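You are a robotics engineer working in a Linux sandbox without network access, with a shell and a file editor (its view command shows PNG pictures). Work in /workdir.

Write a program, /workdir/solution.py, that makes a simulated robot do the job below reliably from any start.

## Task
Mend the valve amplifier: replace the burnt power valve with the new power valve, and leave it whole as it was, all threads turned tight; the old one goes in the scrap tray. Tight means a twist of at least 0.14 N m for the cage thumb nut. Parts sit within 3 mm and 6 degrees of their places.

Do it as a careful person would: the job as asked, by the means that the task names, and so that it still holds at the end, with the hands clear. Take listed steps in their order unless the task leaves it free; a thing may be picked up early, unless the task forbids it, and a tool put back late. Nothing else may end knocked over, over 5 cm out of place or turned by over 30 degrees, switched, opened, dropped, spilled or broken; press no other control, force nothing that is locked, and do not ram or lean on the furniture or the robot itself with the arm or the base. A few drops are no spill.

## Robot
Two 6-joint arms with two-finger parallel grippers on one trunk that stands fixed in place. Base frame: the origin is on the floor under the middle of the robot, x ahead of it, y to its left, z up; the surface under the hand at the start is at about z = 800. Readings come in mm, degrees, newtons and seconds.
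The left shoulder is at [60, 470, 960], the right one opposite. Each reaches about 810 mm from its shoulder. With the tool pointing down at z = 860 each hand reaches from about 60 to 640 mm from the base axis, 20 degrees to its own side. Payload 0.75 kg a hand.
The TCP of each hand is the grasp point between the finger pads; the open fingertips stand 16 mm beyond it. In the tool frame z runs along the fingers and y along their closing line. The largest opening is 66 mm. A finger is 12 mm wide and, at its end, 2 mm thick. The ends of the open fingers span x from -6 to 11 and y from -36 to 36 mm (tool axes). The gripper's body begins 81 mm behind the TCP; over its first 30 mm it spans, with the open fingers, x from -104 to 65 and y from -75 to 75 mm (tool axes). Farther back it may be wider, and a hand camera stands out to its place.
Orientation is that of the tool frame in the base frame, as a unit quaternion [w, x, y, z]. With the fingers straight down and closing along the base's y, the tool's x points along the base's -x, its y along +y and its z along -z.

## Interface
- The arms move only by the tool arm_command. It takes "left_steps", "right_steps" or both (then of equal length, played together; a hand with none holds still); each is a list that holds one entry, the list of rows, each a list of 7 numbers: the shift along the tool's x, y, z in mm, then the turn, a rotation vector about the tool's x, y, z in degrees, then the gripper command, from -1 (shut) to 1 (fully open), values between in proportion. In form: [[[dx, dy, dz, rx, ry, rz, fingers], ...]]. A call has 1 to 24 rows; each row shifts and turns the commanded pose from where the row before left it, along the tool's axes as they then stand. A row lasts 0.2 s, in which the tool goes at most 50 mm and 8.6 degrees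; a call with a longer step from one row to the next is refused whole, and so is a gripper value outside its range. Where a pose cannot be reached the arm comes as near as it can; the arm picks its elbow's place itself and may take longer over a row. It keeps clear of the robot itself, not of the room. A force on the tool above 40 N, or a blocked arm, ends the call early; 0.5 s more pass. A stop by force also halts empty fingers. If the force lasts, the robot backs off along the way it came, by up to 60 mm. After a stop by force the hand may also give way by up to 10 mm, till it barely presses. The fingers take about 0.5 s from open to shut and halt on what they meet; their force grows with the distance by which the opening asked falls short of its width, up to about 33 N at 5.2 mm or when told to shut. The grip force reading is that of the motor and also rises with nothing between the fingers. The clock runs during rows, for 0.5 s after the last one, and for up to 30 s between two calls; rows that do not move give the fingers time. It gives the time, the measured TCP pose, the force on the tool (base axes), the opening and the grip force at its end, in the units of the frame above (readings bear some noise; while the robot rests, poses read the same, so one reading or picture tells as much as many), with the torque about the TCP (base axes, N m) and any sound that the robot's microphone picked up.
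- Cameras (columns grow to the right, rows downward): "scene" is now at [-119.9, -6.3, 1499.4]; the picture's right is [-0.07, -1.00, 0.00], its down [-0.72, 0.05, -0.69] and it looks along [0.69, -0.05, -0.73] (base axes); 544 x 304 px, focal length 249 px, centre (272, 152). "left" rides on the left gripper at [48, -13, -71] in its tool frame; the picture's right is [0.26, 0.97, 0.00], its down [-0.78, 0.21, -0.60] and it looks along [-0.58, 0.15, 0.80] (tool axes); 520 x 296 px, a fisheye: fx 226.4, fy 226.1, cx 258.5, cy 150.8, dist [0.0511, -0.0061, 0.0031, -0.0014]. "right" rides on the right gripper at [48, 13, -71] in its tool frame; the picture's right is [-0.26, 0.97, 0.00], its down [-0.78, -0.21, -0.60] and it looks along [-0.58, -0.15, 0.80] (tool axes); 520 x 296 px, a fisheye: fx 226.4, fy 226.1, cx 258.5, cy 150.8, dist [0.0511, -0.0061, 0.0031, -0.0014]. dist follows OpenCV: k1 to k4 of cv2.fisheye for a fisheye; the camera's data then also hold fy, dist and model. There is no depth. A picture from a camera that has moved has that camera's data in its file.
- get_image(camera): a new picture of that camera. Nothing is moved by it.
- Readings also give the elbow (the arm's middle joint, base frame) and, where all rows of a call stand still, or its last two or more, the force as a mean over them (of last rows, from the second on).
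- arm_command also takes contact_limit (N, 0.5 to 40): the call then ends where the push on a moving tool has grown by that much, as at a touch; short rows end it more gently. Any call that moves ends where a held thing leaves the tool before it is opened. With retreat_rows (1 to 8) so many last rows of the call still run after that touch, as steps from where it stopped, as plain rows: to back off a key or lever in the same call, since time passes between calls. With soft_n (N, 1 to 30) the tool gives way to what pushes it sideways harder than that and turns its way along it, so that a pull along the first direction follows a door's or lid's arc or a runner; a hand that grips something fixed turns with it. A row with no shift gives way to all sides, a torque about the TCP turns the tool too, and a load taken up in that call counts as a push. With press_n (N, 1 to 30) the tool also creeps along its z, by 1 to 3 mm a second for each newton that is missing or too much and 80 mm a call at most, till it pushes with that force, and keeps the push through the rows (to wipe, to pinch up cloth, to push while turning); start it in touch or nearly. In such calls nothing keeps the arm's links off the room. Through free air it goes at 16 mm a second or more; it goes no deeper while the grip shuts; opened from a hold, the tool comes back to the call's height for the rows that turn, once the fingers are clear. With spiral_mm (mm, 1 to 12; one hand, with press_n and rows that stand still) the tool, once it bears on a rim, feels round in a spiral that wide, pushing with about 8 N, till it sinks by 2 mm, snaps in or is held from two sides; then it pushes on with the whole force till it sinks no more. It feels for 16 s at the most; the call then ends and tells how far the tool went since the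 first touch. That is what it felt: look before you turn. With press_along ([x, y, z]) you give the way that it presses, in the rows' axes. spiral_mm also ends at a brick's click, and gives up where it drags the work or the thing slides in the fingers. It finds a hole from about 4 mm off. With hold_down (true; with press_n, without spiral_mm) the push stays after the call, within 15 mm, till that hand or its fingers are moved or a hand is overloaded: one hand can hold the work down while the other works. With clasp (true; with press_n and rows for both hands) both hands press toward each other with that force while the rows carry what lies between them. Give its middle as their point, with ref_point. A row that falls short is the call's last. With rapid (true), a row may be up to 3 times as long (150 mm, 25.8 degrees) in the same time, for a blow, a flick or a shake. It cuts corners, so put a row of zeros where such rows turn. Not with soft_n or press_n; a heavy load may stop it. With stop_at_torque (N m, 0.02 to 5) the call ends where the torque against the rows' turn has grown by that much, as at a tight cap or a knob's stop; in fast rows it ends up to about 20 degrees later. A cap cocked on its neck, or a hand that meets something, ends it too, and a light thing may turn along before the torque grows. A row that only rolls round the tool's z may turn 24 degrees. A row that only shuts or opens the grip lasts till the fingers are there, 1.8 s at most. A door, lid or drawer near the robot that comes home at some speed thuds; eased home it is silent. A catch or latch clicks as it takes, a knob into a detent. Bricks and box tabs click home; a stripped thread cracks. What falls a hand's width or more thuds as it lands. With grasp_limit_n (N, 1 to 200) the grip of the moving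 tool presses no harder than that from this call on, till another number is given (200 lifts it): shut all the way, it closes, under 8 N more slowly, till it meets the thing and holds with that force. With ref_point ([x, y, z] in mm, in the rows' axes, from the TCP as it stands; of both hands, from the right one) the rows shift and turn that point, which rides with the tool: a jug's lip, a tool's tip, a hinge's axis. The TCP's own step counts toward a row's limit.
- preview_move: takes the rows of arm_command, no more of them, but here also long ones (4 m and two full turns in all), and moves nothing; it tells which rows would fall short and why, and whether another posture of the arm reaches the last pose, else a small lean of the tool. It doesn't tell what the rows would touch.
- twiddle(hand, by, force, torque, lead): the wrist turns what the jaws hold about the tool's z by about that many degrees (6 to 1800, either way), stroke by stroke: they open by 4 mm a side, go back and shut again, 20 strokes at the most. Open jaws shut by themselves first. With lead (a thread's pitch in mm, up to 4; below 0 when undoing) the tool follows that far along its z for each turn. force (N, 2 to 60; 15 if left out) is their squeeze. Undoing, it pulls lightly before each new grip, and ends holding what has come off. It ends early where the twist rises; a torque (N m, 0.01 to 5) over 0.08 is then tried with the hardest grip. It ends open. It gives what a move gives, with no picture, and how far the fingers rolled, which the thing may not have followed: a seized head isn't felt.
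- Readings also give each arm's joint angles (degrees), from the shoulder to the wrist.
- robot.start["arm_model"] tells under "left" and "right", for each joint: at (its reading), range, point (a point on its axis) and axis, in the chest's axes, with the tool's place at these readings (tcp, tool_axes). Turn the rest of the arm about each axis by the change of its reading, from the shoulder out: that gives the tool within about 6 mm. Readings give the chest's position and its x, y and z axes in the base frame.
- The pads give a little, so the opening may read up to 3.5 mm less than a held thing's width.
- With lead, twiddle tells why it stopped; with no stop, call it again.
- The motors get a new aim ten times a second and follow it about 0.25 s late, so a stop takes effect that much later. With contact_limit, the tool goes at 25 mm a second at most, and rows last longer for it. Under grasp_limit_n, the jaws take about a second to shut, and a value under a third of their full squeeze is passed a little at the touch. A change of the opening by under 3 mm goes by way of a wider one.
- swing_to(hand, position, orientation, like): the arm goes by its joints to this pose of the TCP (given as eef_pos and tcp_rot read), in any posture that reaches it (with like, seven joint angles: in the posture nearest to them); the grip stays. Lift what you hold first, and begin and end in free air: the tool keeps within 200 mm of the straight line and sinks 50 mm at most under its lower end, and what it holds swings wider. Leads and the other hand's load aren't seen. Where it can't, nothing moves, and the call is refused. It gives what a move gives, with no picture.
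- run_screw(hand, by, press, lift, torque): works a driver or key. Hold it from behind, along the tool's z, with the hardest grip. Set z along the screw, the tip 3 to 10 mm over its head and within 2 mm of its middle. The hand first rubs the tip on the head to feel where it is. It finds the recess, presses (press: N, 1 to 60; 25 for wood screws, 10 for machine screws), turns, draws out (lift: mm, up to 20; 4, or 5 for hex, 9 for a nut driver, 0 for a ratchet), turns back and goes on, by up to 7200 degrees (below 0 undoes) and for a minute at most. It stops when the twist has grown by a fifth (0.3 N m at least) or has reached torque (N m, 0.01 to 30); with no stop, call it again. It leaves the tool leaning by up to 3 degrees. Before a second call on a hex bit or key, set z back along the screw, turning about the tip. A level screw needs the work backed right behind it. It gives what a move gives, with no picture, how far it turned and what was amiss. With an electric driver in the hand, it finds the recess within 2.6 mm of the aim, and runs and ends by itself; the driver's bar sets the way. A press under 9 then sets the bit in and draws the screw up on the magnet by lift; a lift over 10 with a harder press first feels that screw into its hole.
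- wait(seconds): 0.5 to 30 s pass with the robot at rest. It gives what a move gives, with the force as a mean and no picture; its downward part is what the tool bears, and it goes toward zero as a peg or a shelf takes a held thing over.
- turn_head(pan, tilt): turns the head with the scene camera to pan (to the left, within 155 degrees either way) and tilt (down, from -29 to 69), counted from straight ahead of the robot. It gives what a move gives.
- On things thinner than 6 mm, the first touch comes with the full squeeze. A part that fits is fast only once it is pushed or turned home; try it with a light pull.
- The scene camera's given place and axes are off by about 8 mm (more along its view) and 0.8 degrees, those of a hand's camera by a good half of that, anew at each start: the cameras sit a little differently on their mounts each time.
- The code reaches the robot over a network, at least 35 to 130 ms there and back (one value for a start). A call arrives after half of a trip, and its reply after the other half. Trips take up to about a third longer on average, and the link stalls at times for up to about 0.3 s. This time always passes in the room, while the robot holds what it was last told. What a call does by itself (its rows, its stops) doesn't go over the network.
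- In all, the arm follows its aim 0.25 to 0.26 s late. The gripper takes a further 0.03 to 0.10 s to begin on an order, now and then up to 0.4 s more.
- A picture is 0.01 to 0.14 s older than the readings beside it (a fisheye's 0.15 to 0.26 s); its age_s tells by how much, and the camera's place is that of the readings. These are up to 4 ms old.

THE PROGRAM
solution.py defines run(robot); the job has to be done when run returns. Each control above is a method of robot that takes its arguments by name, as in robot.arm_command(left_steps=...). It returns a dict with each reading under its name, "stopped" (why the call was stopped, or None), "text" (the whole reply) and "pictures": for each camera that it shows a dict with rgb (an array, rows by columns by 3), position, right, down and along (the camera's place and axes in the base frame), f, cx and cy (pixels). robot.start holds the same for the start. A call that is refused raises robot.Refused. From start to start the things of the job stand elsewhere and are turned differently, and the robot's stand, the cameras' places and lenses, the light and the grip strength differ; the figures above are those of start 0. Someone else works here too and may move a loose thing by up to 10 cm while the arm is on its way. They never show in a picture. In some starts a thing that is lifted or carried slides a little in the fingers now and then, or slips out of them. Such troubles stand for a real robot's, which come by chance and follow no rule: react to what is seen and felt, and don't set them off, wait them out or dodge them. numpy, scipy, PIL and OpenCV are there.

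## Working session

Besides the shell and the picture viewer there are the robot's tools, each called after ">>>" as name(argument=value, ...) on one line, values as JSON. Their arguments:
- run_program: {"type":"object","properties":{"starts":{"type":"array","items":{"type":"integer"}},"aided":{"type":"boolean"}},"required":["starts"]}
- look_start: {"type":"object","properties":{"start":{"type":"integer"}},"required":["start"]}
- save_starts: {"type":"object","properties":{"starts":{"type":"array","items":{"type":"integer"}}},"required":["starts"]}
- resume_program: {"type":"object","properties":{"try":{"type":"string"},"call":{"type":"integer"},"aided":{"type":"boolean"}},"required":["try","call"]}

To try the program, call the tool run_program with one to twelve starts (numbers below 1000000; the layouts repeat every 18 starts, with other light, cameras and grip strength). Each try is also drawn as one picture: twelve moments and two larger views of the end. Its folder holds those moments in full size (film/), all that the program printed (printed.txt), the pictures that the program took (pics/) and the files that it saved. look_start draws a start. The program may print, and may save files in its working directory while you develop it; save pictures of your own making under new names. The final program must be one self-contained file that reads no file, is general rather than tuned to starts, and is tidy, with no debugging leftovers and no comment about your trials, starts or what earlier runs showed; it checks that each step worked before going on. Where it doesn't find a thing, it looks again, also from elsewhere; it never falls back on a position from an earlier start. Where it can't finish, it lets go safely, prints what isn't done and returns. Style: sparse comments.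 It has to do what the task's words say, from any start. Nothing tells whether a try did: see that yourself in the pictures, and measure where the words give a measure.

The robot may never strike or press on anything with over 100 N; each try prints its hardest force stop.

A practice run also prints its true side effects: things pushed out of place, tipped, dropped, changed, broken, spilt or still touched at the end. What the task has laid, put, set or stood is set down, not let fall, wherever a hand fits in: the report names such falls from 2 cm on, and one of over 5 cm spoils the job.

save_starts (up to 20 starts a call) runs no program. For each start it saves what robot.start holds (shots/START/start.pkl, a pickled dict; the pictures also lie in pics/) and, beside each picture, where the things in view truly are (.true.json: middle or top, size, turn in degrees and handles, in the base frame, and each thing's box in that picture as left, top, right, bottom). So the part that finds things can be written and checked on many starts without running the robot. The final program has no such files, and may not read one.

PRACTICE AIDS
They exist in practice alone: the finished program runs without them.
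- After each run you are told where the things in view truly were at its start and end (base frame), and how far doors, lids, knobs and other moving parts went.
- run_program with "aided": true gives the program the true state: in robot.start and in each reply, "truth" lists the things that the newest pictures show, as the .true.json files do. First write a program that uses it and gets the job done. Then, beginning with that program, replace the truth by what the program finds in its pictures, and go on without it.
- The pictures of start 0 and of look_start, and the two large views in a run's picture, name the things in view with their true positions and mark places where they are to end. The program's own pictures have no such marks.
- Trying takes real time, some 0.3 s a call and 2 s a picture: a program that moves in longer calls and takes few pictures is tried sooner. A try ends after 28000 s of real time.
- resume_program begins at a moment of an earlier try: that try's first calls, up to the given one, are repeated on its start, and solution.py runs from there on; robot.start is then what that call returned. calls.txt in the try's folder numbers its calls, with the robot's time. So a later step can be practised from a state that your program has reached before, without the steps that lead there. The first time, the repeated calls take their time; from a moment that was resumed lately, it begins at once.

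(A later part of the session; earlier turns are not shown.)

```bash
cd /workdir; cat src/g_hands.py
```

```text
class Hands(Bench):
    """Picks things up and puts them down. A goal is a pose on a base, with a cost."""

    def effort(self, arm, T, shape, obstacles, least, near=None, off=backed):
        """How awkward a pose of the tool is; infinite if it, or the way to it, is out of reach or blocked."""
        if T[2, 2] > 0.2:
            return np.inf
        postures = []
        for P in (T, off(T, 20), off(T, 40), raised(T, shape.rise)):
            postures.append(arm.joints(P, postures[0] if postures else None))
            if arm.kin.margin(postures[-1]) < least:
                return np.inf
        rooms = []
        for q in postures:
            rooms.append(obstacles.room(arm, q, shape.opening))
            if rooms[-1] < least:
                return np.inf
        way = 0 if near is None else np.abs(postures[0] - near).max() / 500
        return 4 / min(map(arm.kin.margin, postures)) + 1 / min(rooms) + way

    def best_goal(self, thing, arm, grip, base, goals, obstacles, least, near):
        best = np.inf, None
        for T, cost in sorted(goals, key=lambda goal: goal[1]):
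            if cost + 0.3 < best[0]:
                cost += self.effort(arm, base @ T @ grip, thing.shape, obstacles, least, near)
                if cost < best[0]:
                    best = cost, T
        return best

    def plan(self, thing, base, goals, grips):
        """The arm, the grip and the thing's turn that best suit both taking it and giving it to one of the goals."""
        shape, obstacles = thing.shape, self.obstacles(thing)
        for least in (1.0, 0.45):
            best, lowest = None, np.inf
            for (grip, cost), arm in itertools.product(sorted(grips, key=lambda g: g[1]), self.arms):
                cost += 0.2 * (not arm.out)
                if cost + 0.8 > lowest:
                    continue
                takes = [thing.T @ spin(turn) @ grip for turn in shape.turns]
                costs = [cost + self.effort(arm, T, shape, obstacles, least) + sum(apart(T, other)[1] < 25 for other in thing.tried) for T in takes]
                take = takes[int(np.argmin(costs))]
                if min(costs) < lowest:
                    total = min(costs) + self.best_goal(thing, arm, grip, base.T, goals, obstacles, least, arm.joints(take))[0]
                    if total < lowest:
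                        best, lowest = (arm, grip, take @ inv(grip), least), total
            if best:
                return best

    def check(self, thing, view, mm=3.0):
        """Follows a small move of a resting thing; after a larger one it is astray."""
        shape, others, centre = thing.shape, self.scenery(view, thing), apply(thing.T, thing.centre)
        scenes = thing.scenes[-2:] + [(view, others)]
        T = refine(scenes, shape, thing.T, mm if self.over_home(thing, thing.T) is None else 0.4, 0.4).T
        found = fit(scenes[-1:], shape.solids, T, centre, spread(0.03, 0.01), (2.5,))
        round_about = len(shape.turns) > 2 and T[2, 2] > 0.7
        moves = lattice((18, 18, 0, 0, 0, 0 if round_about else 12), (1.5, 1.5, 1, 1, 1, 3))
        moved = refine(scenes[-1:], shape, best_move(view, placed(shape.solids, thing.T), others, moves, centre)[0] @ thing.T, 2, 0.4)
        self.found, self.slid = found, moved
        if moved.share > found.share + 0.15:
            found, scenes = moved, scenes[-1:]
        least = 0.2 if found.share > 0.36 and found.count >= 10 else 0.45
        if match(view, shape, found.T, others) < least or np.linalg.norm(apply(found.T, thing.centre) - centre) > 8:
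            thing.astray = True
            raise Trouble(f"the {thing.name} is not where it was")
        thing.T, thing.scenes = found.T, scenes

    def check_held(self, thing):
        """Looks at how the thing sits between the fingers, and follows a clear slide of it."""
        arm = thing.arm
        view = self.look(arm)
        if abs(arm.opening - thing.shape.width) > 4:
            raise Trouble(f"the {thing.name} has slipped from the fingers")
        T, R, pads = arm.tool @ thing.held, arm.tool[:3, :3], apply(arm.tool, (PAD, 0, 8))
        scenes, solids = [(view, self.scenery(view, thing))], thing.shape.solids
        found = fit(scenes, solids, T, pads, spread(0.2, (0.1, 0.3, 0.1), R), (3, 2.5))
        start = best_move(view, placed(solids, T), scenes[0][1], lattice((8, 0, 8, 0, 16, 0), (1, 1, 1, 1, 1, 1), R), pads)[0] @ T
        slid = fit(scenes, solids, T, pads, spread((3, 0.3, 3), (0.3, 5, 0.3), R), (5, 4, 3, 2.5), start)
        self.found, self.slid = found, slid
        if slid.share > max(0.4, found.share + 0.15):
            found = slid
        if found.share > 0.35:
            thing.held = inv(arm.tool) @ found.T
        return view

    def reach(self, thing, arm, grip, least):
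        """Brings the open fingers round the thing, looking at it on the way."""
        planned = thing.T
        self.bring(arm, self.clear_of(arm, thing.T @ grip), thing.shape.opening)
        self.check(thing, self.look(arm))
        blocked = self.effort(arm, thing.T @ grip, thing.shape, self.obstacles(thing), least - 0.15) == np.inf
        if blocked or (np.array(apart(planned, thing.T)) > (5, 8)).any():
            raise Trouble(f"the {thing.name} has moved")
        thing.tried.append(thing.T @ grip)
        arm.move(self.clear_of(arm, thing.T @ grip), within=1.5)
        arm.move(backed(thing.T @ grip, 6), 8, 1.2)
        self.check(thing, self.look(arm), 1.5)
        arm.move(thing.T @ grip, 8, 0.7)

    def close(self, thing, arm):
        arm.grip(0, grasp_limit_n=thing.shape.force)
        if abs(arm.opening - thing.shape.width) > 4:
            arm.grip(thing.shape.opening)
            raise Trouble(f"the fingers did not get a proper hold of the {thing.name}")
        thing.held = inv(arm.tool) @ thing.T
        thing.held[1, 3] -= apply(thing.held, EZ * (inv(thing.held)[2, 3]))[1]
        thing.T, thing.arm, thing.scenes, thing.tried = None, arm, [], []

    def pick(self, thing, plan):
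        arm, grip, thing.T, least = plan
        self.reach(thing, arm, grip, least)
        self.close(thing, arm)
        start = arm.tool
        for height in (12, 18, 24, 30):
            arm.lean_on(raised(start, height), 3)
            if arm.tool[2, 3] > start[2, 3] + 3:
                return self.withdraw(arm)
        arm.lean_on(start)
        self.release(thing, start @ thing.held)
        raise Trouble(f"the {thing.name} does not come free")

    def roll(self, valve, way):
        """Rolls a lying valve a little way under a fingertip, if there is room for that."""
        obstacles, options = self.obstacles(valve), []
        if obstacles.distance(apply(valve.T, valve.shell) + 12 * way + 3 * EZ).min() < -3:
            return False
        corners, top = np.vstack([s.points for s in fingers(VALVE.opening)]), apply(valve.T, EZ * 52) + EZ * VALVE.width / 2
        for arm, yaw, tilt, roll in itertools.product(self.arms, range(0, 360, 10), (0, 20, 35, 45, 55, 60), range(0, 360, 10)):
            R = rot(EZ, yaw) @ rot(EY, tilt) @ rot(EZ, roll) @ DOWN
            T = pose(top - min(corners @ R.T, key=lambda corner: corner[2]), R)
            cost = sum(self.effort(arm, pose(mm * way) @ T, VALVE, obstacles, 0.7, off=raised) for mm in (-7, 20))
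            options.append((cost, arm, pose(-7 * way) @ T))
        cost, arm, T = min(options, key=lambda option: option[0])
        if cost == np.inf:
            return False
        self.bring(arm, self.clear_of(arm, T, raised), VALVE.opening)
        arm.move(raised(T, 5), 8, 0.8)
        valve.T, valve.astray = pose(12 * way) @ valve.T, True
        for mm, height in ((0, -5), (12, -5), (24, -5), (24, 15)):
            arm.lean_on(pose(mm * way + height * EZ) @ T, 2)
        self.withdraw(arm, raised)
        self.find(valve)
        return True

    def release(self, thing, T):
        arm, thing.T, thing.arm = thing.arm, T, None
        arm.grip(thing.shape.opening)
        return arm

    def lower(self, thing, goal, height):
        """Lets the thing down till it bears; returns how high over the goal that was."""
        arm = thing.arm
        for h in np.arange(height - 4, -8, -2.0):
            arm.lean_on(raised(goal, h) @ inv(thing.held))
            left = (arm.tool @ thing.held)[2, 3] - goal[2, 3]
            if arm.force[2] > 5.5 and left > h + 0.5:
                break
        return left

    def height(self, thing, T):
        return apply(T, thing.shell)[:, 2].min() - self.level(T[:3, 3])

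    def let_down(self, thing):
        """Sets a thing down on whatever is under it."""
        T = thing.arm.tool @ thing.held
        height = self.height(thing, T)
        return self.release(thing, raised(T, self.lower(thing, raised(T, -height), height) - height))

    def goes_in(self, thing, goal, entry):
        """Lowers a thing onto its studs or into its socket. A valve is home only once it has snapped."""
        arm = thing.arm
        arm.heard = ""
        left = self.lower(thing, goal, entry + 4)
        if thing.shape is CAGE:
            return left < 2.5
        for depth in (5, 9, 13, 17):
            if left < 7 and "snap" not in arm.heard and arm.force[2] < 18:
                arm.lean_on(raised(goal, -depth) @ inv(thing.held))
        return "snap" in arm.heard

    def put(self, thing, base, goals, entry=0.0):
        """Sets the held thing down, or so many mm deep into its place; where it catches, tries a little to the side."""
        arm, obstacles = thing.arm, self.obstacles()
        self.check_held(thing)
        for lift in (0,) if entry else (0, 4, 8):
            goal = self.best_goal(thing, arm, inv(thing.held), pose(EZ * lift) @ base.T, goals, obstacles, 0.4, arm.q)[1]
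            if goal is not None:
                break
        else:
            return None
        self.bring(arm, self.clear_of(arm, raised(base.T @ goal, lift) @ inv(thing.held)))
        view = self.check_held(thing)
        if base not in (self.board, self.amp):
            self.check(base, view)
        across = unit(arm.tool[:3, 1] * (1, 1, 0))
        for x, y in OFFSETS if entry else OFFSETS[:1]:
            aim = lambda height: pose(x * np.cross(across, EZ) + y * across + height * EZ) @ base.T @ goal
            arm.move(aim(entry + lift + 6) @ inv(thing.held), 8, 1.0)
            self.check_held(thing)
            arm.move(aim(entry + lift + 4) @ inv(thing.held), 4, 0.5 if entry else 1.0)
            if self.goes_in(thing, aim(0), entry) if entry else self.lower(thing, aim(0), lift + 4) < lift + 9:
                return self.release(thing, base.T @ goal)
        raise Trouble(f"the {thing.name} does not go into its place")
```

```bash
cd /workdir; cat src/h_job.py
```

```text
def turned(T, turns=VALVE.turns[::2], cost=0.0):
    return [(T @ spin(turn), cost) for turn in turns]


def share_of(view, points, *colours):
    """For each point, whether it shows one of the colours."""
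    tone = sample(view.tone, view.project(points)[:, None])[:, 0] - view.cast
    return np.max([likeness(tone, *np.float32(COLOURS[colour])) for colour in colours], 0)


class Job(Hands):
    def __init__(self, robot):
        super().__init__(robot)
        self.cage = Thing("cage", CAGE, pose(EZ * DECK))
        # A nut is taken so turned that the hand's camera and motor keep clear of the cage.
        self.nuts = [Thing("thumb nut", NUT, pose((0, y, FOOT), rot(EZ, -90 * np.sign(y)))) for y in STUDS]
        self.valves = [Thing("power valve", VALVE, pose((0, y, SEAT))) for y in SOCKETS]
        self.tray, self.new = Thing("scrap tray", TRAY), Thing("new valve", VALVE)
        self.things += [self.cage, self.tray, self.new] + self.nuts + self.valves
        self.old = None

    def steps(self):
        return ([("find the amplifier", self.locate), ("find the scrap tray", partial(self.find, self.tray)),
                 ("find the new valve", partial(self.find, self.new))] +
                [("take a thumb nut off", partial(self.unscrew, nut)) for nut in self.nuts] +
                [("lift the cage off", self.park_cage), ("tell which valve is burnt", self.tell_valves),
                 ("put the burnt valve in the tray", self.scrap), ("fit the new valve", self.fit_valve),
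                 ("put the cage back", self.fit_cage)] +
                [("screw a thumb nut on tight", partial(self.screw, nut)) for nut in self.nuts])

    def locate(self):
        for arm in self.arms:
            for roll in (0, 40, -40, 80):
                arm.swing(arm.home + roll * np.eye(6)[5])
                if arm.learn_fingers(arm.picture()):
                    break
            else:
                raise Lost(f"the {arm.side} camera doesn't show the fingers")
        for pan, tilt in ((5, 50), (25, 55), (-20, 55), (0, 40), (0, 62)):
            self.robot.turn_head(pan=pan, tilt=tilt)
            T = find_board(View(self.robot.get_image(camera="scene")["pictures"]["scene"]))
            if T is not None:
                break
        else:
            raise Lost("the amplifier is not in sight")
        for arm in self.arms:
            arm.nominal_stand = inv(T)
        for arm in self.arms:
            self.calibrate(arm)

    def spots(self, thing):
        """A base and the goals on it where a thing can wait, with a good gap to the other loose things."""
        if thing.shape is NUT:
            spots = [(pose((x, 0, DECK - FOOT)) @ thing.home, cost) for x, cost in ((36, 0), (58, 0.5), (-30, 1))]
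            return self.amp, [goal for T, cost in spots for goal in turned(T, (0, 20, -20), cost)]
        if thing.shape is CAGE:
            places = [(5, y, BOARD) for y in (180, 205)] + [(0, y, BENCH) for y in (-340, -390, -440)]
            spots, turns = [(pose(p, rot(EZ, yaw)), 0) for p in places for yaw in (90, -90)], [0]
        else:
            places = [(x, y, BOARD) for x in (-45, 50) for y in (-215, 200)] + [(x, y, BENCH) for x in (-45, 50) for y in (-335, -420)]
            spots = [(pose(p, rot(EZ, 180 + yaw)) @ VALVE.rests[1], abs(yaw) / 60) for p in places for yaw in range(-90, 91, 30)]
            turns = VALVE.turns[::2]
        loose = Obstacles([HOLDER] + self.hulls(thing, self.board))
        gaps = [loose.distance(apply(T, thing.shell)).min() for T, _ in spots]
        return self.board, [goal for (T, cost), gap in zip(spots, gaps) if gap > 15 for goal in turned(T, turns, cost + 30 / gap)]

    def set_aside(self, thing):
        self.leave(thing, self.put(thing, *self.spots(thing)) or self.let_down(thing))

    def leave(self, thing, arm):
        self.withdraw(arm)
        self.check(thing, self.look(arm))

    def fetch(self, thing):
        """Sets aside a thing that lies awkwardly. A valve that no grip reaches is first rolled, best toward the robot."""
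        ways = []
        if abs(thing.T[2, 2]) < 0.7:
            across = unit(np.cross(thing.T[:3, 2], EZ))
            ways = sorted([across, -across] * 6, key=lambda way: way[0])
        while not (plan := self.plan(thing, *self.spots(thing), thing.shape.grips + thing.shape.spares)):
            while ways and not self.roll(thing, ways[0]):
                ways = [way for way in ways if way @ ways[0] < 0]
            if not ways:
                thing.astray = True
                raise Trouble(f"the {thing.name} is out of reach")
            ways.pop(0)
        self.pick(thing, plan)

    def move(self, thing, base, goals, entry=0.0):
        """Takes a thing to one of the goals. Where one grip won't do, sets it aside for another."""
        if base.astray:
            self.find(base)
        if thing.astray:
            self.find(thing)
        if thing.arm is None and (plan := self.plan(thing, base, goals, thing.shape.grips)):
            self.pick(thing, plan)
        if thing.arm is None:
            self.fetch(thing)
        elif arm := self.put(thing, base, goals, entry):
            return arm
        self.set_aside(thing)
        raise Trouble(f"the {thing.name} needs another grip")

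    def rise(self, nut):
        """How high a nut stands over the cage's foot; None if it is not on its stud."""
        if nut.astray:
            self.find(nut)
        return None if nut.arm else self.over_home(nut, nut.T)

    def centre_on(self, nut, arm, expected):
        """Measures a nut's rise, and sets the fingers round it."""
        view = self.look(arm)
        T = raised(self.amp.T @ nut.home, expected)
        found = fit([(view, self.scenery(view, nut))], NUT.solids, T, T[:3, 3], spread((0.5, 0.5, 3), 0.03), (6, 4, 3, 2.5))
        if found.share < 0.35:
            nut.astray = True
            raise Trouble("the thumb nut is not on its stud")
        nut.T = found.T
        arm.move(nut.T @ NUT.grips[0][0], 5, 0.7)
        return nut.T[2, 3] - FOOT

    def strokes(self, arm, way, count, pinch=17.0):
        """Turns a nut by strokes as long as the cage allows. A slight pinch slips once the nut bears."""
        loose, tight = 27 / 33 - 1, pinch / 33 - 1
        turns = [-15.5] + [-15.5, -15.2, 0, 15.2, 15.5, 15.3, 0, -15.3] * count + [0] * 4
        turns[-6:-4] = 7.7, 0.1
        jaws = [loose] + ([loose] + [tight] * 4 + [loose] * 3) * count + [loose] * 4
        arm.send([arm.command @ spin(way * turn) for turn in turns], jaws, grasp_limit_n=200)

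    def comes_off(self, nut, arm):
        arm.grip(0)
        start = arm.tool
        for height in (3, 6, 9):
            arm.lean_on(raised(start, height))
            if arm.force[2] < -6:
                arm.lean_on(start)
                arm.grip(27)
                return False
            if arm.tool[2, 3] > start[2, 3] + 3:
                break
        nut.T = arm.tool @ inv(start) @ nut.T
        self.close(nut, arm)
        self.withdraw(arm)
        return True

    def reach_stud(self, nut):
        grip, obstacles = NUT.grips[0][0], self.obstacles(nut)
        nut.T = raised(self.amp.T @ nut.home, self.rise(nut))
        costs = [self.effort(arm, nut.T @ grip, NUT, obstacles, 0.4) + 0.2 * (not arm.out) for arm in self.arms]
        if min(costs) == np.inf:
            raise Lost("a thumb nut is out of reach")
        arm = self.arms[int(np.argmin(costs))]
        self.reach(nut, arm, grip, 0.4)
        return arm

    def unscrew(self, nut):
        if self.rise(nut) is not None:
            arm = self.reach_stud(nut)
            before, rise = -np.inf, self.centre_on(nut, arm, self.rise(nut))
            for _ in range(20):
                if (rise > 4.7 or 3.5 < rise < before + 0.2) and self.comes_off(nut, arm):
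                    break
                count = int(np.clip((5.3 - rise) / RISE, 4, 15))
                self.strokes(arm, -1, count)
                before, rise = rise, self.centre_on(nut, arm, min(rise + RISE * count, 5.3))
            else:
                raise Trouble("the thumb nut does not come off")
        self.leave(nut, self.move(nut, *self.spots(nut)))

    def screw(self, nut):
        arm = self.move(nut, self.amp, [(raised(nut.home, 4.4), 0)]) if self.rise(nut) is None else self.reach_stud(nut)
        rise = self.centre_on(nut, arm, nut.T[2, 3] - FOOT)
        for _ in range(20):
            if rise < 1.8 and self.tighten(arm):
                self.centre_on(nut, arm, 0)
                return self.withdraw(arm)
            count = int(np.clip((rise - 0.5) / RISE, 5, 15))
            self.strokes(arm, 1, count, 17 if rise > 2 else 18.5)
            rise = self.centre_on(nut, arm, max(rise - RISE * count, 0))
        raise Trouble("the thumb nut does not get tight")

    def tighten(self, arm):
        """Strokes with the full grip, till the twist is well over what is asked, also less what stays when let go."""
        middle, twist = arm.command, 0.0
        for needed in (0.25, 0.25, 0.22, 0.2):
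            arm.send([middle @ spin(-12)] * 2)
            arm.grip(0)
            for turn in range(-8, 13, 4):
                arm.send([middle @ spin(turn)] * 2)
                twist = arm.torque[2]
                if twist > 0.28:
                    break
            arm.grip(27)
            twist -= max(arm.torque[2], 0)
            if not 0.08 < twist < needed:
                break
        arm.send([middle] * 2)
        return twist >= needed

    def park_cage(self):
        self.leave(self.cage, self.move(self.cage, *self.spots(self.cage)))

    def tell_valves(self):
        """A burnt valve has a white top."""
        seen = []
        for _ in range(4):
            view = self.peek(apply(self.amp.T, EZ * (SEAT + 60)), 200, seen)
            seen.append(view.T[:3, 2])
            white = [share_of(view, apply(valve.T, ring(5, 76)), "white").mean() for valve in self.valves]
            if abs(white[0] - white[1]) > 0.4:
                self.old = self.valves[int(np.argmax(white))]
                self.old.name, self.old.shape = "burnt valve", BURNT
                return
        raise Lost("neither valve looks burnt")

    def tray_is_filled(self):
        view = self.peek(apply(self.tray.T, self.tray.centre), 220, but=self.tray)
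        self.check(self.tray, view)
        points = apply(self.tray.T, list(itertools.product(range(-48, 49, 4), range(-32, 33, 4), [14])))
        rays = view.rays(view.project(points))
        seen = view.shows(view.project(points)) & np.isinf([s.hit(view.T[:3, 3], rays) for s in view.hand]).all(0)
        self.filled = (seen & (share_of(view, points, "red", "maroon") < 0.5)).sum()
        return self.filled > 35

    def scrap(self):
        lying = [pose(EZ * 4, rot(EZ, yaw + end)) @ VALVE.rests[1] for yaw in (0, 20, -20) for end in (0, 180)]
        if self.tray.astray:
            self.find(self.tray)
        if self.old.arm or not self.tray_is_filled():
            self.withdraw(self.move(self.old, self.tray, [goal for T in lying for goal in turned(T)]))
            if not self.tray_is_filled():
                self.old.astray = True
                raise Trouble("the burnt valve is not in the tray")

    def fit_valve(self):
        self.new.home = self.old.home
        self.leave(self.new, self.move(self.new, self.amp, turned(self.new.home), 11))

    def fit_cage(self):
        self.leave(self.cage, self.move(self.cage, self.amp, [(self.cage.home, 0)], 9.2))

    def recover(self):
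        """Takes stock of the hands after a trouble, and draws them clear."""
        for arm in self.arms:
            if arm.out:
                arm.settle()
                for thing in self.things:
                    if thing.arm is arm and abs(arm.opening - thing.shape.width) > 4:
                        T = arm.tool @ thing.held
                        thing.T, thing.arm, thing.astray = raised(T, -self.height(thing, T)), None, True
                self.withdraw(arm)

    def attempt(self, step):
        for left in reversed(range(10)):
            try:
                if left < 9:
                    self.recover()
                return step()
            except (Trouble, self.robot.Refused) as trouble:
                print("trouble:", trouble)
                if not left:
                    raise Lost(trouble)

    def finish(self):
        self.recover()
        for thing in self.things:
            if thing.arm:
                self.set_aside(thing)
        for arm in self.arms:
            self.park(arm)


def run(robot):
    job = Job(robot)
    steps = job.steps() + [("draw the hands clear", job.finish)]
    while steps:
        try:
            job.attempt(steps[0][1])
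            steps.pop(0)
        except Lost as reason:
            print(f"Giving up, as {reason}. Not done: {'; '.join(name for name, _ in steps)}.")
            steps = steps[1:][-1:]
```

```bash
cd /workdir; cat src/f_bench.py
```

```text
class Thing:
    """A loose thing. It stands at T or rides in an arm's hand at held. If it is astray, T is where it was last."""

    def __init__(self, name, shape, T=None):
        self.name, self.shape, self.T = name, shape, T
        self.shell = shell(shape.hulls, 8)
        self.centre = shape.hulls[0].points.mean(0)
        self.arm, self.held, self.astray = None, None, T is None
        self.home, self.scenes, self.tried = T, [], []


class Obstacles:
    def __init__(self, solids):
        self.planes = np.vstack([s.planes - (0, 0, 0, s.radius) for s in solids]).astype(np.float32)
        self.starts = np.cumsum([0] + [len(s.planes) for s in solids[:-1]])

    def distance(self, points):
        heights = self.planes[:, :3] @ points.T.astype(np.float32) + self.planes[:, 3:]
        return np.maximum.reduceat(heights, self.starts).min(0)

    def room(self, arm, q, opening, load=None, extra=0.0):
        """The least gap round the hand, its load and the forearm, as a share of the gap that is needed there."""
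        T, joints, _ = arm.kin.frames(q + arm.errors[:6])
        hand = np.vstack([PALM * (1, np.sign(arm.nominal_mount[1, 3]), 1), JAWS + np.outer(np.sign(JAWS[:, 1]), EY) * (opening / 2 - 10)])
        needed = 1.2 + 0.045 * (TIP - hand[:, 2])
        if load is not None:
            hand, needed = np.vstack([hand, load]), np.r_[needed, np.full(len(load), 3.0)]
        points, needed = np.vstack([apply(T, hand), np.linspace(joints[2], joints[3], 8)]), np.r_[needed, np.full(8, 60)]
        to_room = self.distance(apply(arm.stand(arm.errors), points)) / (needed + extra)
        return min(to_room.min(), (OWN_BODY.distance(points[:len(hand)]) / (8 + extra / 2)).min())


OWN_BODY = Obstacles(BODY)


class Bench:
    """What stands where, and how the hands get about among it. One hand is out at a time."""

    def __init__(self, robot):
        self.robot = robot
        self.arms = [Arm(robot, side) for side in SIDES]
        self.board = Thing("board", Shape(GROUND, GROUND + [MAT, HOLDER], [], []), pose())
        self.amp = Thing("amplifier", AMPLIFIER, pose())
        self.things = [self.board, self.amp]

    def hulls(self, *but):
        return [s for t in self.things if t.T is not None and t not in but for s in placed(t.shape.hulls, t.T)]

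    def obstacles(self, *but):
        return Obstacles(KEEP_OUT + self.hulls(*but))

    def scenery(self, view, but=None):
        known = [(t, t.arm.tool @ t.held if t.arm else t.T) for t in self.things if not t.astray and t is not but]
        return view.hand + [s for t, T in known for s in placed(t.shape.hulls, T)]

    def level(self, point):
        """The height of the surface under a point."""
        x, y, _ = apply(inv(self.amp.T), point)
        if abs(x - 20) < 66 and abs(y) < 104.5:
            return DECK
        return BOARD if abs(point[0] - 5) < 110 and abs(point[1]) < 270 else BENCH

    def shift(self, thing, T):
        """Notes a thing's new pose. What stands on the amplifier goes with it."""
        if thing is self.amp:
            for other in self.things:
                if other.T is not None and other.T[2, 3] > DECK - 5:
                    other.T = T @ inv(thing.T) @ other.T
        thing.T, thing.astray = T, False

    def load(self, arm):
        return next((apply(t.held, t.shell) for t in self.things if t.arm is arm), None)

    def route(self, arm, q):
        """A way by the joints, with the shoulder lifted on the way by as much as it takes."""
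        obstacles, load = self.obstacles(), self.load(arm)
        room = lambda joints, extra=0: obstacles.room(arm, joints, arm.opening, load, extra)
        least = min(1.0, room(arm.q) - 0.1, room(q) - 0.1)
        t, ways = (1 - np.cos(np.linspace(0, np.pi, 45)[:, None])) / 2, []
        for lift in (0, 3, 6, 10, 14, 19, 25, 32, 40):
            path = arm.q + (3 - 2 * t) * t * t * (q - arm.q) - lift * np.sqrt(np.abs(np.sin(np.pi * t))) * np.eye(6)[1]
            poses = [arm.kin.forward(p) for p in path]
            along = np.r_[0, np.cumsum([np.hypot(*np.multiply(apart(A, B), (1, 4.5))) for A, B in zip(poses, poses[1:])])]
            extra = np.minimum(0.2 * np.minimum(along, along[-1] - along), 20)
            if path[:, 1].min() > arm.kin.low[1] + 2:
                ways.append((min(map(room, path, extra)), path, along))
                if ways[-1][0] >= least:
                    break
        gap, path, along = max(ways, key=lambda way: way[0])
        if gap < least - 0.45:
            raise Trouble(f"there is no free way for the {arm.side} hand")
        count = int(along[-1] / 33) + 2
        marks = np.r_[0.3, 1:count, count - 0.3, count] / count * along[-1]
        return np.array([np.interp(marks, along, column) for column in path.T]).T

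    def park(self, arm):
        if arm.out:
            arm.follow(self.route(arm, arm.home))

    def bring(self, arm, T, opening=None):
        for other in self.arms:
            if other is not arm:
                self.park(other)
        if opening and abs(opening - arm.opening) > 1.5:
            arm.grip(opening)
        arm.follow(self.route(arm, arm.joints(T)))

    def clear_of(self, arm, T, off=backed):
        """The nearest pose off T where the hand is clear of everything. A load always goes straight up."""
        obstacles, load, best = self.obstacles(), self.load(arm), T
        for mm in range(10, 160, 5):
            P = off(T, mm) if load is None else raised(T, mm)
            q = arm.joints(P)
            if arm.kin.margin(q) < 0:
                break
            best = P
            if min(obstacles.room(arm, q, opening, load, 9) for opening in (0, arm.opening)) >= 1:
                break
        return best

    def withdraw(self, arm, off=backed):
        arm.move(self.clear_of(arm, arm.tool, off), 10)

    def look(self, arm):
        """A picture, in which the amplifier is followed too, since it slides at a light push."""
        view, T = arm.picture(), self.amp.T
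        others, pivot = self.scenery(view, self.amp) + placed(FITTINGS, T), apply(T, EZ * DECK)
        lever = np.eye(6)
        lever[:3, 3:] = np.cross(pivot - view.T[:3, 3], np.eye(3))
        shake = lever @ spread(0.3, 0.1) @ lever.T

        def follow(mm, degrees, spans, start=None):
            slide = spread((mm, mm, 0), (0, 0, degrees))
            found = fit([(view, others)], CHASSIS, T, pivot, slide + shake, spans, start)
            return found._replace(T=twist(slide @ np.linalg.solve(slide + shake, move_about(found.T @ inv(T), pivot)), pivot) @ T)

        found = follow(0.4, 0.15, (4, 3, 2.5))
        if found.total > 50 and found.share < 0.6:
            start = best_move(view, placed(CHASSIS, T), others, lattice((15, 15, 0, 0, 0, 8), (1.5, 1.5, 1, 1, 1, 1)), pivot)[0] @ T
            wide = follow(6, 3, (5, 4, 3, 2.5), start)
            if wide.count > 40 and wide.share > max(0.6, found.share + 0.2):
                found = wide
        view.amp = found
        if found.count >= 25 and found.share >= 0.55:
            self.shift(self.amp, found.T)
        return view

    def vantage(self, point, distance, unlike=(), but=None):
        """Brings a camera to see a point from the handiest side that differs from the given directions."""
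        obstacles, screens, options = self.obstacles(), self.obstacles(but), []
        for arm, yaw, tilt in itertools.product(self.arms, range(0, 360, 20), (-25, -10, 5, 20)):
            R = rot(EZ, yaw) @ rot(EY, -tilt) @ DOWN
            T, along = arm.aim(point, distance, R), R @ arm.nominal_mount[:3, 2]
            q = arm.joints(T)
            if arm.kin.margin(q) > 4 and obstacles.room(arm, q, 66, self.load(arm), 20) > 1:
                hidden = screens.distance(point - np.outer(np.arange(25, distance, 10), along)).min() < 10
                alike = sum(max(along @ d - 0.75, 0) for d in unlike)
                busy = any(other.out for other in self.arms if other is not arm) + 9 * (self.load(arm) is not None)
                options.append((np.abs(q - arm.q).sum() / 300 + abs(tilt) / 40 + 4 * hidden + 12 * alike + busy, arm, T))
        if not options:
            if distance > 600:
                raise Trouble("no camera can get a view there")
            return self.vantage(point, distance + 40, unlike, but)
        _, arm, T = min(options, key=lambda option: option[0])
        self.bring(arm, T)
        if self.load(arm) is None and arm.opening < 60:
            arm.grip(66)
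        return arm

    def peek(self, point, distance, unlike=(), but=None):
        return self.look(self.vantage(np.array(point, float), distance, unlike, but))

    def over_home(self, thing, T):
        """How high a thing would stand over its own place; None if it would be elsewhere."""
        if thing.home is not None:
            x, y, z = (inv(self.amp.T @ thing.home) @ T)[:3, 3]
            return z if np.hypot(x, y) < 5 and T[2, 2] > 0.9 else None

    def candidates(self, thing, view):
        others, obstacles = self.scenery(view, thing), self.obstacles(thing, *(t for t in self.things if t.astray))
        if thing.shape is CAGE:
            poses = [T @ spin(180 * (T[:3, 0] @ thing.T[:3, 0] < 0)) for T in cage_sightings(view, others, self.level)]
        else:
            poses = sightings(view, thing.shape, others, self.level)
        cores = [hull.points.mean(0) for hull in thing.shape.hulls[:2]]
        depth = lambda T, points: -obstacles.distance(apply(T, points)).min()
        poses = [T for T in poses if depth(T, thing.shell) < 9 and depth(T, cores) < 0 and self.over_home(thing, T) is None]
        for rise in () if thing.home is None else (0, 5, 10):
            T = raised(self.amp.T @ thing.home, rise)
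            poses.append(fit([(view, others)], thing.shape.solids, T, T[:3, 3], spread((1, 1, 3), 0.03), (6, 4, 3, 2.5)).T)
        found = [(match(view, thing.shape, T, others), T) for T in poses]
        return sorted((sighting for sighting in found if sighting[0] > 0.25), key=lambda sighting: -sighting[0])

    def confirm(self, thing, point):
        """Takes two close looks at a sighting, and keeps the pose that best suits both."""
        distance, views, poses = 110 + np.ptp(thing.shell, axis=0).max() * 0.8, [], []
        for _ in range(2):
            views.append(self.peek(point, distance, [v.T[:3, 2] for v in views], thing))
            poses += [T for _, T in self.candidates(thing, views[-1]) if np.linalg.norm(apply(T, thing.centre) - point) < 40]
            if not poses:
                return False
            point = apply(poses[0], thing.centre)
        scenes = [(view, self.scenery(view, thing)) for view in views]

        def judge(T):
            T = refine(scenes, thing.shape, T, 3).T
            scores = [match(view, thing.shape, T, others) for view, others in scenes]
            return (max(scores) + np.mean(scores)) / 2, T

        score, T = max(map(judge, poses), key=lambda verdict: verdict[0])
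        if score > 0.47:
            self.shift(thing, T)
            thing.scenes = scenes
        return score > 0.47

    def find(self, thing):
        """Searches outward from where the thing was last, and then again from other sides."""
        last = SEARCH[0] if thing.T is None else tuple(apply(thing.T, thing.centre))
        points, seen = sorted({last, *SEARCH}, key=lambda p: np.linalg.norm(np.subtract(p, last))), {}
        for _ in range(3):
            rejected = []
            for point in points:
                view = self.peek(point, 280, seen.setdefault(point, []), thing)
                seen[point].append(view.T[:3, 2])
                for score, T in self.candidates(thing, view):
                    spot = apply(T, thing.centre)
                    if score > 0.33 and all(np.linalg.norm(spot - other) > 30 for other in rejected):
                        if self.confirm(thing, spot):
                            return
                        rejected.append(spot)
        raise Lost(f"the {thing.name} can't be found")

    def calibrate(self, arm):
        """Learns an arm's errors from views of the amplifier in postures as unlike as can be."""
        obstacles = Obstacles(KEEP_OUT + self.hulls() + [box((-130, 400), (-400, 400), (BENCH, 890))])
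        poses = [arm.aim(np.array((15, 0, 870)), 260, rot(EZ, yaw) @ rot(EY, lean) @ rot(EZ, roll) @ DOWN)
                 for yaw in range(0, 360, 45) for lean in (10, 35, 60) for roll in range(0, 360, 30)]
        tried, views = [], []
        while len(views) < 10:
            if len(tried) > len(views) + 8:
                raise Lost(f"the {arm.side} camera doesn't recognise the amplifier")
            doubt, options = 1 / (1 + len(views)), []
            for T in poses:
                q = arm.joints(T)
                steep = (T @ arm.nominal_mount)[2, 2] < -0.45 - 0.35 * doubt
                if steep and arm.kin.margin(q) > 6 and obstacles.room(arm, q, 66, None, 15 + 30 * doubt) > 1:
                    options.append((min([np.linalg.norm(q - other) for other in tried] + [200]) - np.linalg.norm(q - arm.q) / 4, T))
            self.bring(arm, max(options, key=lambda option: option[0])[1])
            tried.append(arm.q)
            view = arm.picture()
            if arm.learn_amplifier(view, 12 * doubt):
                views.append(view)
        arm.cov = arm.DOUBT
        arm.learn_fingers(views[0])
        for view in views:
            arm.learn_amplifier(view)
```

```bash
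cd /workdir; cat src/e_arm.py; cat src/d_things.py
```

```text
class Trouble(Exception):
    """Something went wrong that is worth another try."""


class Lost(Exception):
    """The job can't be finished."""


def quaternion(R):
    return [float(v) for v in np.roll(Rotation.from_matrix(R).as_quat(), 1)]


def apart(A, B):
    return np.linalg.norm(A[:3, 3] - B[:3, 3]), angle(A[:3, :3].T @ B[:3, :3])


class Arm:
    """Moves one hand in the bench's frame, once it has learnt from its camera where the hand truly is."""

    # The doubt about what has to be learnt: the joints' zeros, the arm's stand and the camera's mount.
    DOUBT = block_diag(np.diag(np.square([1, 0.5, 0.5, 3.5, 2, 3])), spread((15, 15, 3), (0.2, 0.2, 2)), spread(5, 0.5))

    def __init__(self, robot, side):
        self.robot, self.side = robot, side
        self.kin = Kinematics(robot.start["arm_model"][side], np.array(robot.start["chest position"]))
        self.heard = ""
        self.read(robot.start)
        self.nominal_mount = inv(self.kin.forward(self.q)) @ View(robot.start["pictures"][side]).T
        self.nominal_stand = np.eye(4)
        self.errors, self.cov = np.zeros(18), self.DOUBT
        self.sag = np.array([0, 0.2, 0.2, 0, 0, 0])
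        self.command, self.jaws = self.kin.forward(self.q), 1.0
        self.home = self.kin.inverse(pose((215, np.sign(self.kin.shoulder[1]) * 370, 1120), DOWN))

    def read(self, reply):
        get = lambda name: np.array(reply[f"{self.side}_{name}"])
        T = pose(get("eef_pos"), Rotation.from_quat(np.roll(get("tcp_rot"), -1)).as_matrix())
        # The pose and the joint angles are both rounded; together they tell more than either.
        q, weights = get("joint angles")[[0, 1, 3, 4, 5, 6]], np.repeat([1 / 0.3, 1 / np.radians(0.06)], 3)
        J, F = self.kin.jacobian(q) * np.radians(0.03) * weights[:, None], self.kin.forward(q)
        self.q = q + 0.03 * np.linalg.solve(J.T @ J + np.eye(6), J.T @ (weights * move_about(T @ inv(F), F[:3, 3])))
        self.force, self.torque, self.opening = get("wrist_force"), get("torque"), float(get("opening"))
        self.reply, self.heard = reply, self.heard + str(reply.get("heard") or "")

    def stand(self, errors):
        return twist(errors[6:12], EZ * DECK) @ self.nominal_stand

    def mount(self, errors):
        return twist(errors[12:], self.nominal_mount[:3, 3]) @ self.nominal_mount

    def place(self, q, errors=None):
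        errors = self.errors if errors is None else errors
        return self.stand(errors) @ self.kin.forward(q + errors[:6])

    @property
    def tool(self):
        return self.place(self.q)

    @property
    def out(self):
        return np.abs(self.q - self.home)[:3].max() > 5

    def joints(self, T, near=None):
        zero = self.errors[:6]
        q = self.kin.inverse(inv(self.stand(self.errors)) @ T, None if near is None else near + zero)
        return None if q is None else q - zero

    def aim(self, point, distance, R):
        """The pose of the tool, turned by R, whose camera has the point straight ahead."""
        return pose(point - R @ (self.nominal_mount[:3, 3] + distance * self.nominal_mount[:3, 2]), R)

    def swing(self, q):
        """Goes by the joints, after which the commanded pose is known exactly."""
        T = self.kin.forward(q)
        self.read(self.robot.swing_to(hand=self.side, position=T[:3, 3].tolist(), orientation=quaternion(T[:3, :3]),
                                      like=np.insert(q, 2, 0.0).tolist()))
        self.command = T

    def settle(self):
        self.read(self.robot.wait(seconds=0.5))
        if self.command is None:
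            self.swing(self.q - self.sag)

    def send(self, commands, jaws=None, **options):
        """Plays commanded poses as rows."""
        rows, at = [], self.command
        for T, grip in zip(commands, jaws or [self.jaws] * len(commands)):
            mm, degrees = apart(at, T)
            roll = mm < 1e-3 and at[:3, 2] @ T[:3, 2] > 1 - 1e-10
            count = max(1, int(np.ceil(max(mm / 48, degrees / (23 if roll else 8.3)))))
            for P in [blend(at, T, (i + 1) / count) for i in range(count)]:
                D = inv(at) @ P
                rows.append((np.r_[D[:3, 3], np.degrees(log(D[:3, :3])), grip].round(4).tolist(), P))
                at = P
        for k in range(0, len(rows), 24):
            part = rows[k:k + 24]
            self.read(self.robot.arm_command(**{self.side + "_steps": [[row for row, _ in part]]}, **options))
            self.command, self.jaws = part[-1][1], part[-1][0][6]
            if self.reply["stopped"] or "out of reach" in self.reply["text"]:
                self.command = None
                raise Trouble(f"the {self.side} hand was stopped: {self.reply['stopped'] or 'out of reach'}")

    def follow(self, path, free=True):
        """Follows joint angles. A joint rests at its command plus its sag, less its friction, which grows with the load."""
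        friction = (0.16, 0.3, 0.27, 0.11, 0.15, 0.14) + np.abs(self.sag) * (0, 0.55, 0.3, 0, 0, 0)
        way, last, commands = np.zeros(6), self.q, []
        for q in path:
            way, last = np.clip(way + (q - last) / 0.06, -1, 1), q
            commands.append(self.kin.forward(q - self.sag + way * friction))
        self.send(commands + commands[-1:] + ([commands[-1], self.kin.forward(last - self.sag)] if free else []))
        if free:
            self.sag = self.sag + (0.6 if len(path) > 1 else 0.4) * np.clip(self.q - last, -1.5, 1.5) * np.abs(way)

    def line(self, goal, step=25.0):
        start, q, path = self.tool, self.q, []
        mm, degrees = apart(start, goal)
        count = max(1, int(np.ceil(max(mm / step, degrees / 6))))
        for t in np.r_[0.3, 1:count, count - 0.3, count] / count if count > 1 else (0.3, 0.7, 1):
            q = self.joints(blend(start, goal, t), q)
            if self.kin.margin(q) < min(0, self.kin.margin(self.q) - 1):
                raise Trouble(f"the {self.side} arm can't reach there")
            path.append(q)
        return path

    def move(self, goal, step=25.0, within=None):
        """Goes straight through free air, and on request corrects until it is within so many mm to the sides."""
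        self.follow(self.line(goal, step))
        for _ in range(10 if within else 0):
            if np.linalg.norm(self.force) > 13:
                raise Trouble(f"the {self.side} hand touches something")
            if max(np.linalg.norm((self.tool - goal)[:3, 3] * (1, 1, 0.45)), apart(self.tool, goal)[1]) < within:
                break
            self.follow(self.line(goal)[-1:])

    def grip(self, opening, **options):
        self.send([self.command] * 2, [float(np.clip(opening / 33 - 1, -1, 1))] * 2, **options)

    def lean_on(self, goal, step=4.0):
        """Heads for a goal that may lie a little beyond a touch."""
        self.follow(self.line(goal, step), free=False)

    def picture(self):
        view = View(self.robot.get_image(camera=self.side)["pictures"][self.side])
        view.q, view.T, view.hand = self.q, self.tool @ self.mount(self.errors), placed(fingers(self.opening), self.tool)
        return view

    def learn(self, camera, view, solids, others, moves, least):
        """A Kalman update of the errors, where camera(errors) is the view's pose in the frame of the solids."""
        C = view.T = camera(self.errors)
        eye, J = C[:3, 3], np.zeros((6, 18))
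        for i in range(18):
            J[:, i] = move_about(camera(self.errors + 1e-4 * np.eye(18)[i]) @ inv(C), eye) / 1e-4
        S = J @ self.cov @ J.T + spread(0.1, 0.03)
        start = best_move(view, solids, others, lattice(*moves, C[:3, :3]), eye, 3.5)[0] if moves else None
        found = fit([(view, others)], solids, np.eye(4), eye, S, (8, 8, 5, 3, 2.5) if moves else (4, 3, 2.5), start)
        if found.count < least or found.share < 0.55:
            return False
        K = self.cov @ J.T @ np.linalg.inv(S)
        self.errors = self.errors - K @ move_about(found.T, eye)
        self.cov = self.cov - K @ (S - found.cov) @ K.T
        return True

    def learn_fingers(self, view):
        """The open fingers show where the camera sits on the hand."""
        return self.learn(self.mount, view, fingers(self.opening), [], ((10.5, 10.5, 15, 0, 0, 0), (1.5, 1.5, 3, 1, 1, 1)), 80)

    def learn_amplifier(self, view, degrees=0):
        camera = lambda errors: self.place(view.q, errors) @ self.mount(errors)
        moves = degrees and ((0, 0, 0, degrees, degrees, 0.7 * degrees), (1, 1, 1, 0.9, 0.9, 2))
        return self.learn(camera, view, WHOLE, GROUND + placed(fingers(self.opening), self.place(view.q)), moves, 120)


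# Sizes in mm. The bench's frame has its origin on the floor under the cage, and its y along the row of valves.
BENCH, BOARD, DECK, FOOT, SEAT = 800.0, 808.3, 852.7, 856.7, 855.5
STUDS, SOCKETS = (-88.0, 88.0), (-27.0, 27.0)
TIP, PAD = 16.4, 3.3
RISE = 0.06
SEARCH = [(x, y, BOARD) for x, y in ((-10, -220), (160, -180), (-90, -60), (-80, 90), (0, 200), (170, 0), (170, 160), (30, -380))]
OFFSETS = [(0, 0), (0, 0), (1.7, 0), (-1.7, 0), (0, 1.5), (0, -1.5), (3.4, 0), (-3.4, 0), (2, 2), (-2, -2), (2, -2), (-2, 2)]

GROUND = [box((-105, 115), (-270, 270), (BENCH, BOARD), "wood", weight=0),
          box((-130, 500), (-700, 700), (BENCH - 20, BENCH), weight=0)]
MAT = box((-70.3, 105.3), (-125.2, 125.2), (BOARD, BOARD + 0.5), "blue")
HOLDER = box((38, 82), (-182, -138), (BOARD, 825), "wood", weight=0)
# The leaning leaflet, the punch, and the odds and ends behind the board.
KEEP_OUT = [Solid([(x, y, z) for x, z in ((-102, BENCH), (110, BENCH), (110, 1068), (78, 1068)) for y in (288, 740)], None)]
KEEP_OUT += [box(x, y, (BENCH, top)) for x, y, top in (
    ((135, 325), (-378, -282), 806), ((150, 262), (-377, -283), 841), ((110, 320), (-350, -310), 892),
    ((130, 380), (258, 460), 816), ((149, 241), (106, 194), 832), ((159, 231), (-27, 47), 815), ((163, 187), (-141, -69), 813),
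    ((233, 257), (-117, -93), 851), ((250, 500), (-55, 250), 880), ((165, 350), (-507, -425), 842))]
# The robot's own platform and the arms' bases, in the base frame.
BODY = [box((-300, 184), (-620, 620), (700, 843))] + [drum(r, (800, z), None, 60, y, n=8) for r, z in ((115, 915), (75, 1000)) for y in (-470, 470)]
CHASSIS = [box((-45.9, 86), (-104.7, 104.7), (812.7, DECK), "cream", 2.7), box((-46.7, -45.7), (-99.9, 99.9), (814.7, 848), "dark"),
           box((46, 82.2), (3.9, 52.2), (DECK, 898.9), "dark", 6.8), box((46, 82.2), (-52.2, -3.9), (DECK, 898.9), "dark", 6.8)]
FITTINGS = [drum(17, (850, SEAT + 11.3), "cream", 0, y, n=12) for y in SOCKETS] + [drum(2, (850, 862), None, 0, y, n=4) for y in STUDS]


def fingers(opening):
    solids = []
    for s in (-1, 1):
        def side(points):
            return (np.array(points, float) + (0, opening / 2, 0)) * (1, s, 1)
        blade = [(x, y, TIP) for x in (-1.6, 8.2) for y in (0, 1.6)] + [(x, y, -53.1) for x in (-26.4, 22.7) for y in (6.8, 29.7)]
        knuckle = np.vstack([ring(9.7, y, 17.6, -49.8, 32) for y in (6.8, 25.5)])[:, [0, 2, 1]]
        slide = [(x, y, z) for x, z in ((25.3, -80), (25.3, -53), (-24, -44), (-24, -80)) for y in (5.8, 27.5)]
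        solids += [Solid(side(blade), "dark"), Solid(side(knuckle), "dark", weight=0.5), Solid(side(slide), "dark", weight=0)]
    return solids


JAWS = shell(fingers(20)[::3] + fingers(20)[2::3], 8)
# The right hand's rail, body, motor, wrist and camera; the left hand is its mirror image.
PALM = shell([box((-19, 24), (-76, 76), (-96, -71)), box((-40, 14), (-20, 20), (-132, -84)), box((-104, -40), (-26, 26), (-135, -88)),
              drum(42, (-200, -131), n=8), Solid([(x, y, z) for x, z in ((24, -86), (50, -92), (66, -81), (55, -67), (24, -76)) for y in (0, 25)], None)], 12)

# solids: what shows, the most telling first. hulls: the room that it takes. rests: how it can lie on a flat surface.
# turns: the turns about its z that leave it the same. grips: poses of the tool on it, each with a cost.
# width, opening and force: of the fingers that take it. rise: how far it must go up to come free.
# spares: poorer grips, which will do to shift it but not to fit it.
Shape = namedtuple("Shape", "solids hulls rests turns grips width opening force rise spares", defaults=[[], 0, 0, 0, 0, []])


def grip_at(z, lean, roll=0, depth=0, x=0):
    """The tool leaning over a thing's axis, with the camera lowered for a positive lean."""
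    return spin(roll) @ pose((x, 0, z), rot(EY, -lean) @ DOWN) @ pose((-PAD, 0, -depth))


def frames():
    bars = []
    for z, s in itertools.product(((0, 6), (88.1, 93.9)), (-1, 1)):
        bars += [box(sorted((s * 26, s * 23)), (-52, 52), z, "dark"), box((-26, 26), sorted((s * 52, s * 49)), z, "dark")]
    return bars


AMPLIFIER = Shape(CHASSIS, CHASSIS + FITTINGS, [pose(EZ * -BOARD)], [0])
FEET = [box((-11, 11), y, (0, 3.9), "dark") for y in ((-100, -51), (51, 100))]
CAGE = Shape(frames() + FEET, [box((-25.8, 25.8), (-51.8, 51.8), (0, 93.9), "shade")] + FEET, [pose()], [0],
             [(grip_at(84, lean, roll), abs(lean + 8) / 30) for lean in (-30, -15, 0, 15, 30) for roll in (-90, 90)], 51.1, 66, 200, 95,
             [(grip_at(84, lean, roll, x=-x * np.sign(lean)), abs(lean) / 30 + x / 20)
              for lean in (-60, -45, -30, -15, 15, 30, 45, 60) for roll in (-90, 90) for x in (0, 15, 30)])
NUT = Shape([drum(10.7, (4.1, 14.2), "brass")], [drum(11, (0, 14.2), "brass", n=12)], [pose()], range(0, 360, 15),
            [(pose(EZ * 21.6, DOWN), 0)], 20.6, 33, 200, 25)
VALVE = Shape([drum(14.8, (11.6, 29.4), "red"), drum(3.4, (0.5, 11.6), "dark", n=12), drum(11.3, (34.5, 35), "grey", weight=0.5),
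               drum(7, (35, 62), "steel", weight=0.2, n=12), dome(12.6, (62, 79.5), "grey", 0.2)],
              [drum(15, (11, 30), n=12), drum(13.4, (30, 79), n=8), drum(3.6, (0, 11), n=6)],
              [pose(), pose((0, 0, 14.3), rot(EY, 92)) @ pose((0, 0, -39.5))], np.arange(0, 360, 7.5),
              [(grip_at(z, lean, depth=depth), abs(lean - 45) / 60 + abs(z - 50) / 25 + (depth - 6) / 12)
               for z in (42, 50, 60) for depth in (6, 11) for lean in range(-140, 141, 10)], 25.9, 35, 20, 35,
              [(grip_at(z, lean, depth=depth), depth / 8) for z in (42, 50, 60) for depth in (15, 18) for lean in range(-140, 141, 5)])
BURNT = VALVE._replace(solids=[drum(14.8, (11.6, 29.4), "maroon"), VALVE.solids[1], drum(12.8, (29.4, 65.7), "smoke", weight=0.3),
                               dome(13.6, (65.7, 80.2), "grey", 0.5)])
TRAY = Shape([box((-60, 60), (-45, 45), (0, 25), "red", 3)],
             [box((-60, 60), (-45, 45), (0, 4), "red")] + [box(x, (-45, 45), (0, 25), "red") for x in ((-60, -55), (55, 60))] +
             [box((-60, 60), y, (0, 25), "red") for y in ((-45, -40), (40, 45))], [pose()], [0, 180])
WHOLE = [MAT] + CHASSIS + placed(CAGE.hulls, pose(EZ * DECK)) + [s.at(pose((0, y, FOOT))) for y in STUDS for s in NUT.solids]


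def find_board(view):
    """Where the board with the whole amplifier stands before the robot, or None."""
    moves, trials = lattice((50, 50, 0, 0, 0, 10), (10, 10, 1, 1, 1, 5)), []
    for x, y, yaw in itertools.product(range(300, 601, 100), range(-300, 301, 100), (-25, 0, 25)):
        T = pose((x, y, 0), rot(EZ, yaw))
        move, score = best_move(view, placed(WHOLE, T), [], moves, T[:3, 3], 2.0, 5.0)
        trials.append((score, move @ T))
    found = [fit([(view, [])], WHOLE, T, apply(T, EZ * DECK), spread((8, 8, 1), (0.3, 0.3, 5)), (4, 3, 2.5))
             for _, T in sorted(trials, key=lambda trial: -trial[0])[:5]]
    best = max(found, key=lambda f: f.count)
    return best.T if best.count > 30 and best.share > 0.45 else None


def patches(view, key, others):
    """The area and the middle of each patch of a solid's colour that no known solid accounts for."""
    mask = (likeness(view.tone - view.cast, *np.float32(COLOURS[key.colour])) > 0.5).astype(np.uint8)
    pixels = np.argwhere(mask)[:, ::-1]
    rays = view.rays(pixels)
    for solid in others:
        if solid.colour == key.colour:
            mask[tuple(pixels[np.isfinite(solid.hit(view.T[:3, 3], rays))].T[::-1])] = 0
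    _, _, stats, middles = cv2.connectedComponentsWithStats(mask)
    return zip(stats[1:, 4], middles[1:])


def sightings(view, shape, others, level):
    """Where the shape may rest in a view, starting from the patches of its main colour."""
    key, eye = shape.solids[0], view.T[:3, 3]
    centre, size = key.points.mean(0), np.ptp(key.points, axis=0).max() + 2 * key.radius
    for area, pixel in patches(view, key, others):
        trials = []
        for rest in shape.rests:
            rest = pose(-apply(rest, centre) * (1, 1, 0)) @ rest
            height = apply(rest, centre)[2]
            point = next(p for z in (DECK, BOARD, BENCH) if level(p := view.on_plane(pixel, z + height)) >= z)
            grain = np.linalg.norm(point - eye) / view.f[0]
            if not 0.06 < area * (grain / size) ** 2 < 1.6 or area < 12 or grain > 4.5 or not -140 < point[0] < 330:
                continue
            upright = len(shape.turns) > 2 and abs(rest[2, 2]) > 0.99
            step = max(2 * grain, size / 20)
            moves = lattice((0.3 * size, 0.3 * size, 0, 0, 0, 0 if upright else 7), (step, step, 1, 1, 1, 7))
            for yaw in [0] if upright else range(0, 180 if shape is TRAY else 360, 20):
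                T = pose(point - EZ * height, rot(EZ, yaw)) @ rest
                move, score = best_move(view, placed(shape.solids, T), others, moves, point, 2.5, max(3, size / grain / 12))
                trials.append((score, move @ T))
        for score, T in sorted(trials, key=lambda trial: -trial[0])[:4]:
            if score > 0.15:
                yield refine([(view, others)], shape, T).T


def cage_sightings(view, others, level):
    """Where the cage may stand near the middle of a view. Its thin bars are first merged into one dark block."""
    middle, block, trials = view.on_plane(view.c, DECK), copy.copy(view), []
    gap = int(16 * view.f[0] / np.linalg.norm(middle - view.T[:3, 3])) + 1
    block.tone = tones(cv2.morphologyEx(view.smooth, cv2.MORPH_OPEN, np.ones((gap, gap))))
    coarse = lattice((25, 25, 0, 0, 0, 0), (5,) * 6)
    for x, y, yaw in itertools.product(range(-100, 101, 50), range(-100, 101, 50), range(0, 180, 12)):
        point = middle + (x, y, 0)
        T = pose((*point[:2], level(point)), rot(EZ, yaw))
        move, score = best_move(block, placed(CAGE.hulls, T), others, coarse, point, 4.0)
        trials.append((score, move @ T))
    for _, T in sorted(trials, key=lambda trial: -trial[0])[:5]:
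        T, fine = raised(T, level(T[:3, 3]) - T[2, 3]), lattice((8, 50, 0, 0, 0, 8), (2,) * 6, T[:3, :3])
        yield refine([(view, others)], CAGE, best_move(view, placed(CAGE.solids, T), others, fine, T[:3, 3], 1.5)[0] @ T, 2).T


def match(view, shape, T, others):
    """How well a view shows a shape at T, from 0 to 1. The cage has no faces to show, only its frames and its outline."""
    if shape is not CAGE:
        return resemblance(view, placed(shape.solids, T), others)
    bars, outline = (fit([(view, others)], solids, T, T[:3, 3], spread(0.03, 0.01), (2.5,))
                     for solids in (CAGE.solids, [Solid(CAGE.hulls[0].points, "dark")] + FEET))
    return (bars.share + outline.share) / 2 * min(bars.count / 80, 1)


def refine(scenes, shape, T, mm=4.0, height=3.0):
    """Fits a resting thing. Only a lying one can be out of level."""
    if abs(T[2, 2]) < 0.7:
        prior = spread((mm, mm, height), (1.6 * height, 1.6 * height, 2 * mm))
        axis = np.r_[0, 0, 0, T[:3, 2]]
        flat = np.eye(6) - 0.99 * np.outer(axis, axis)
        prior = flat @ prior @ flat
    else:
        prior = spread((mm, mm, 0.1), (0.03, 0.03, 0.03 if len(shape.turns) > 2 else 1.5 * mm))
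    return fit(scenes, shape.solids, T, apply(T, shape.solids[0].points.mean(0)), prior, (6, 4, 3, 2.5))
```

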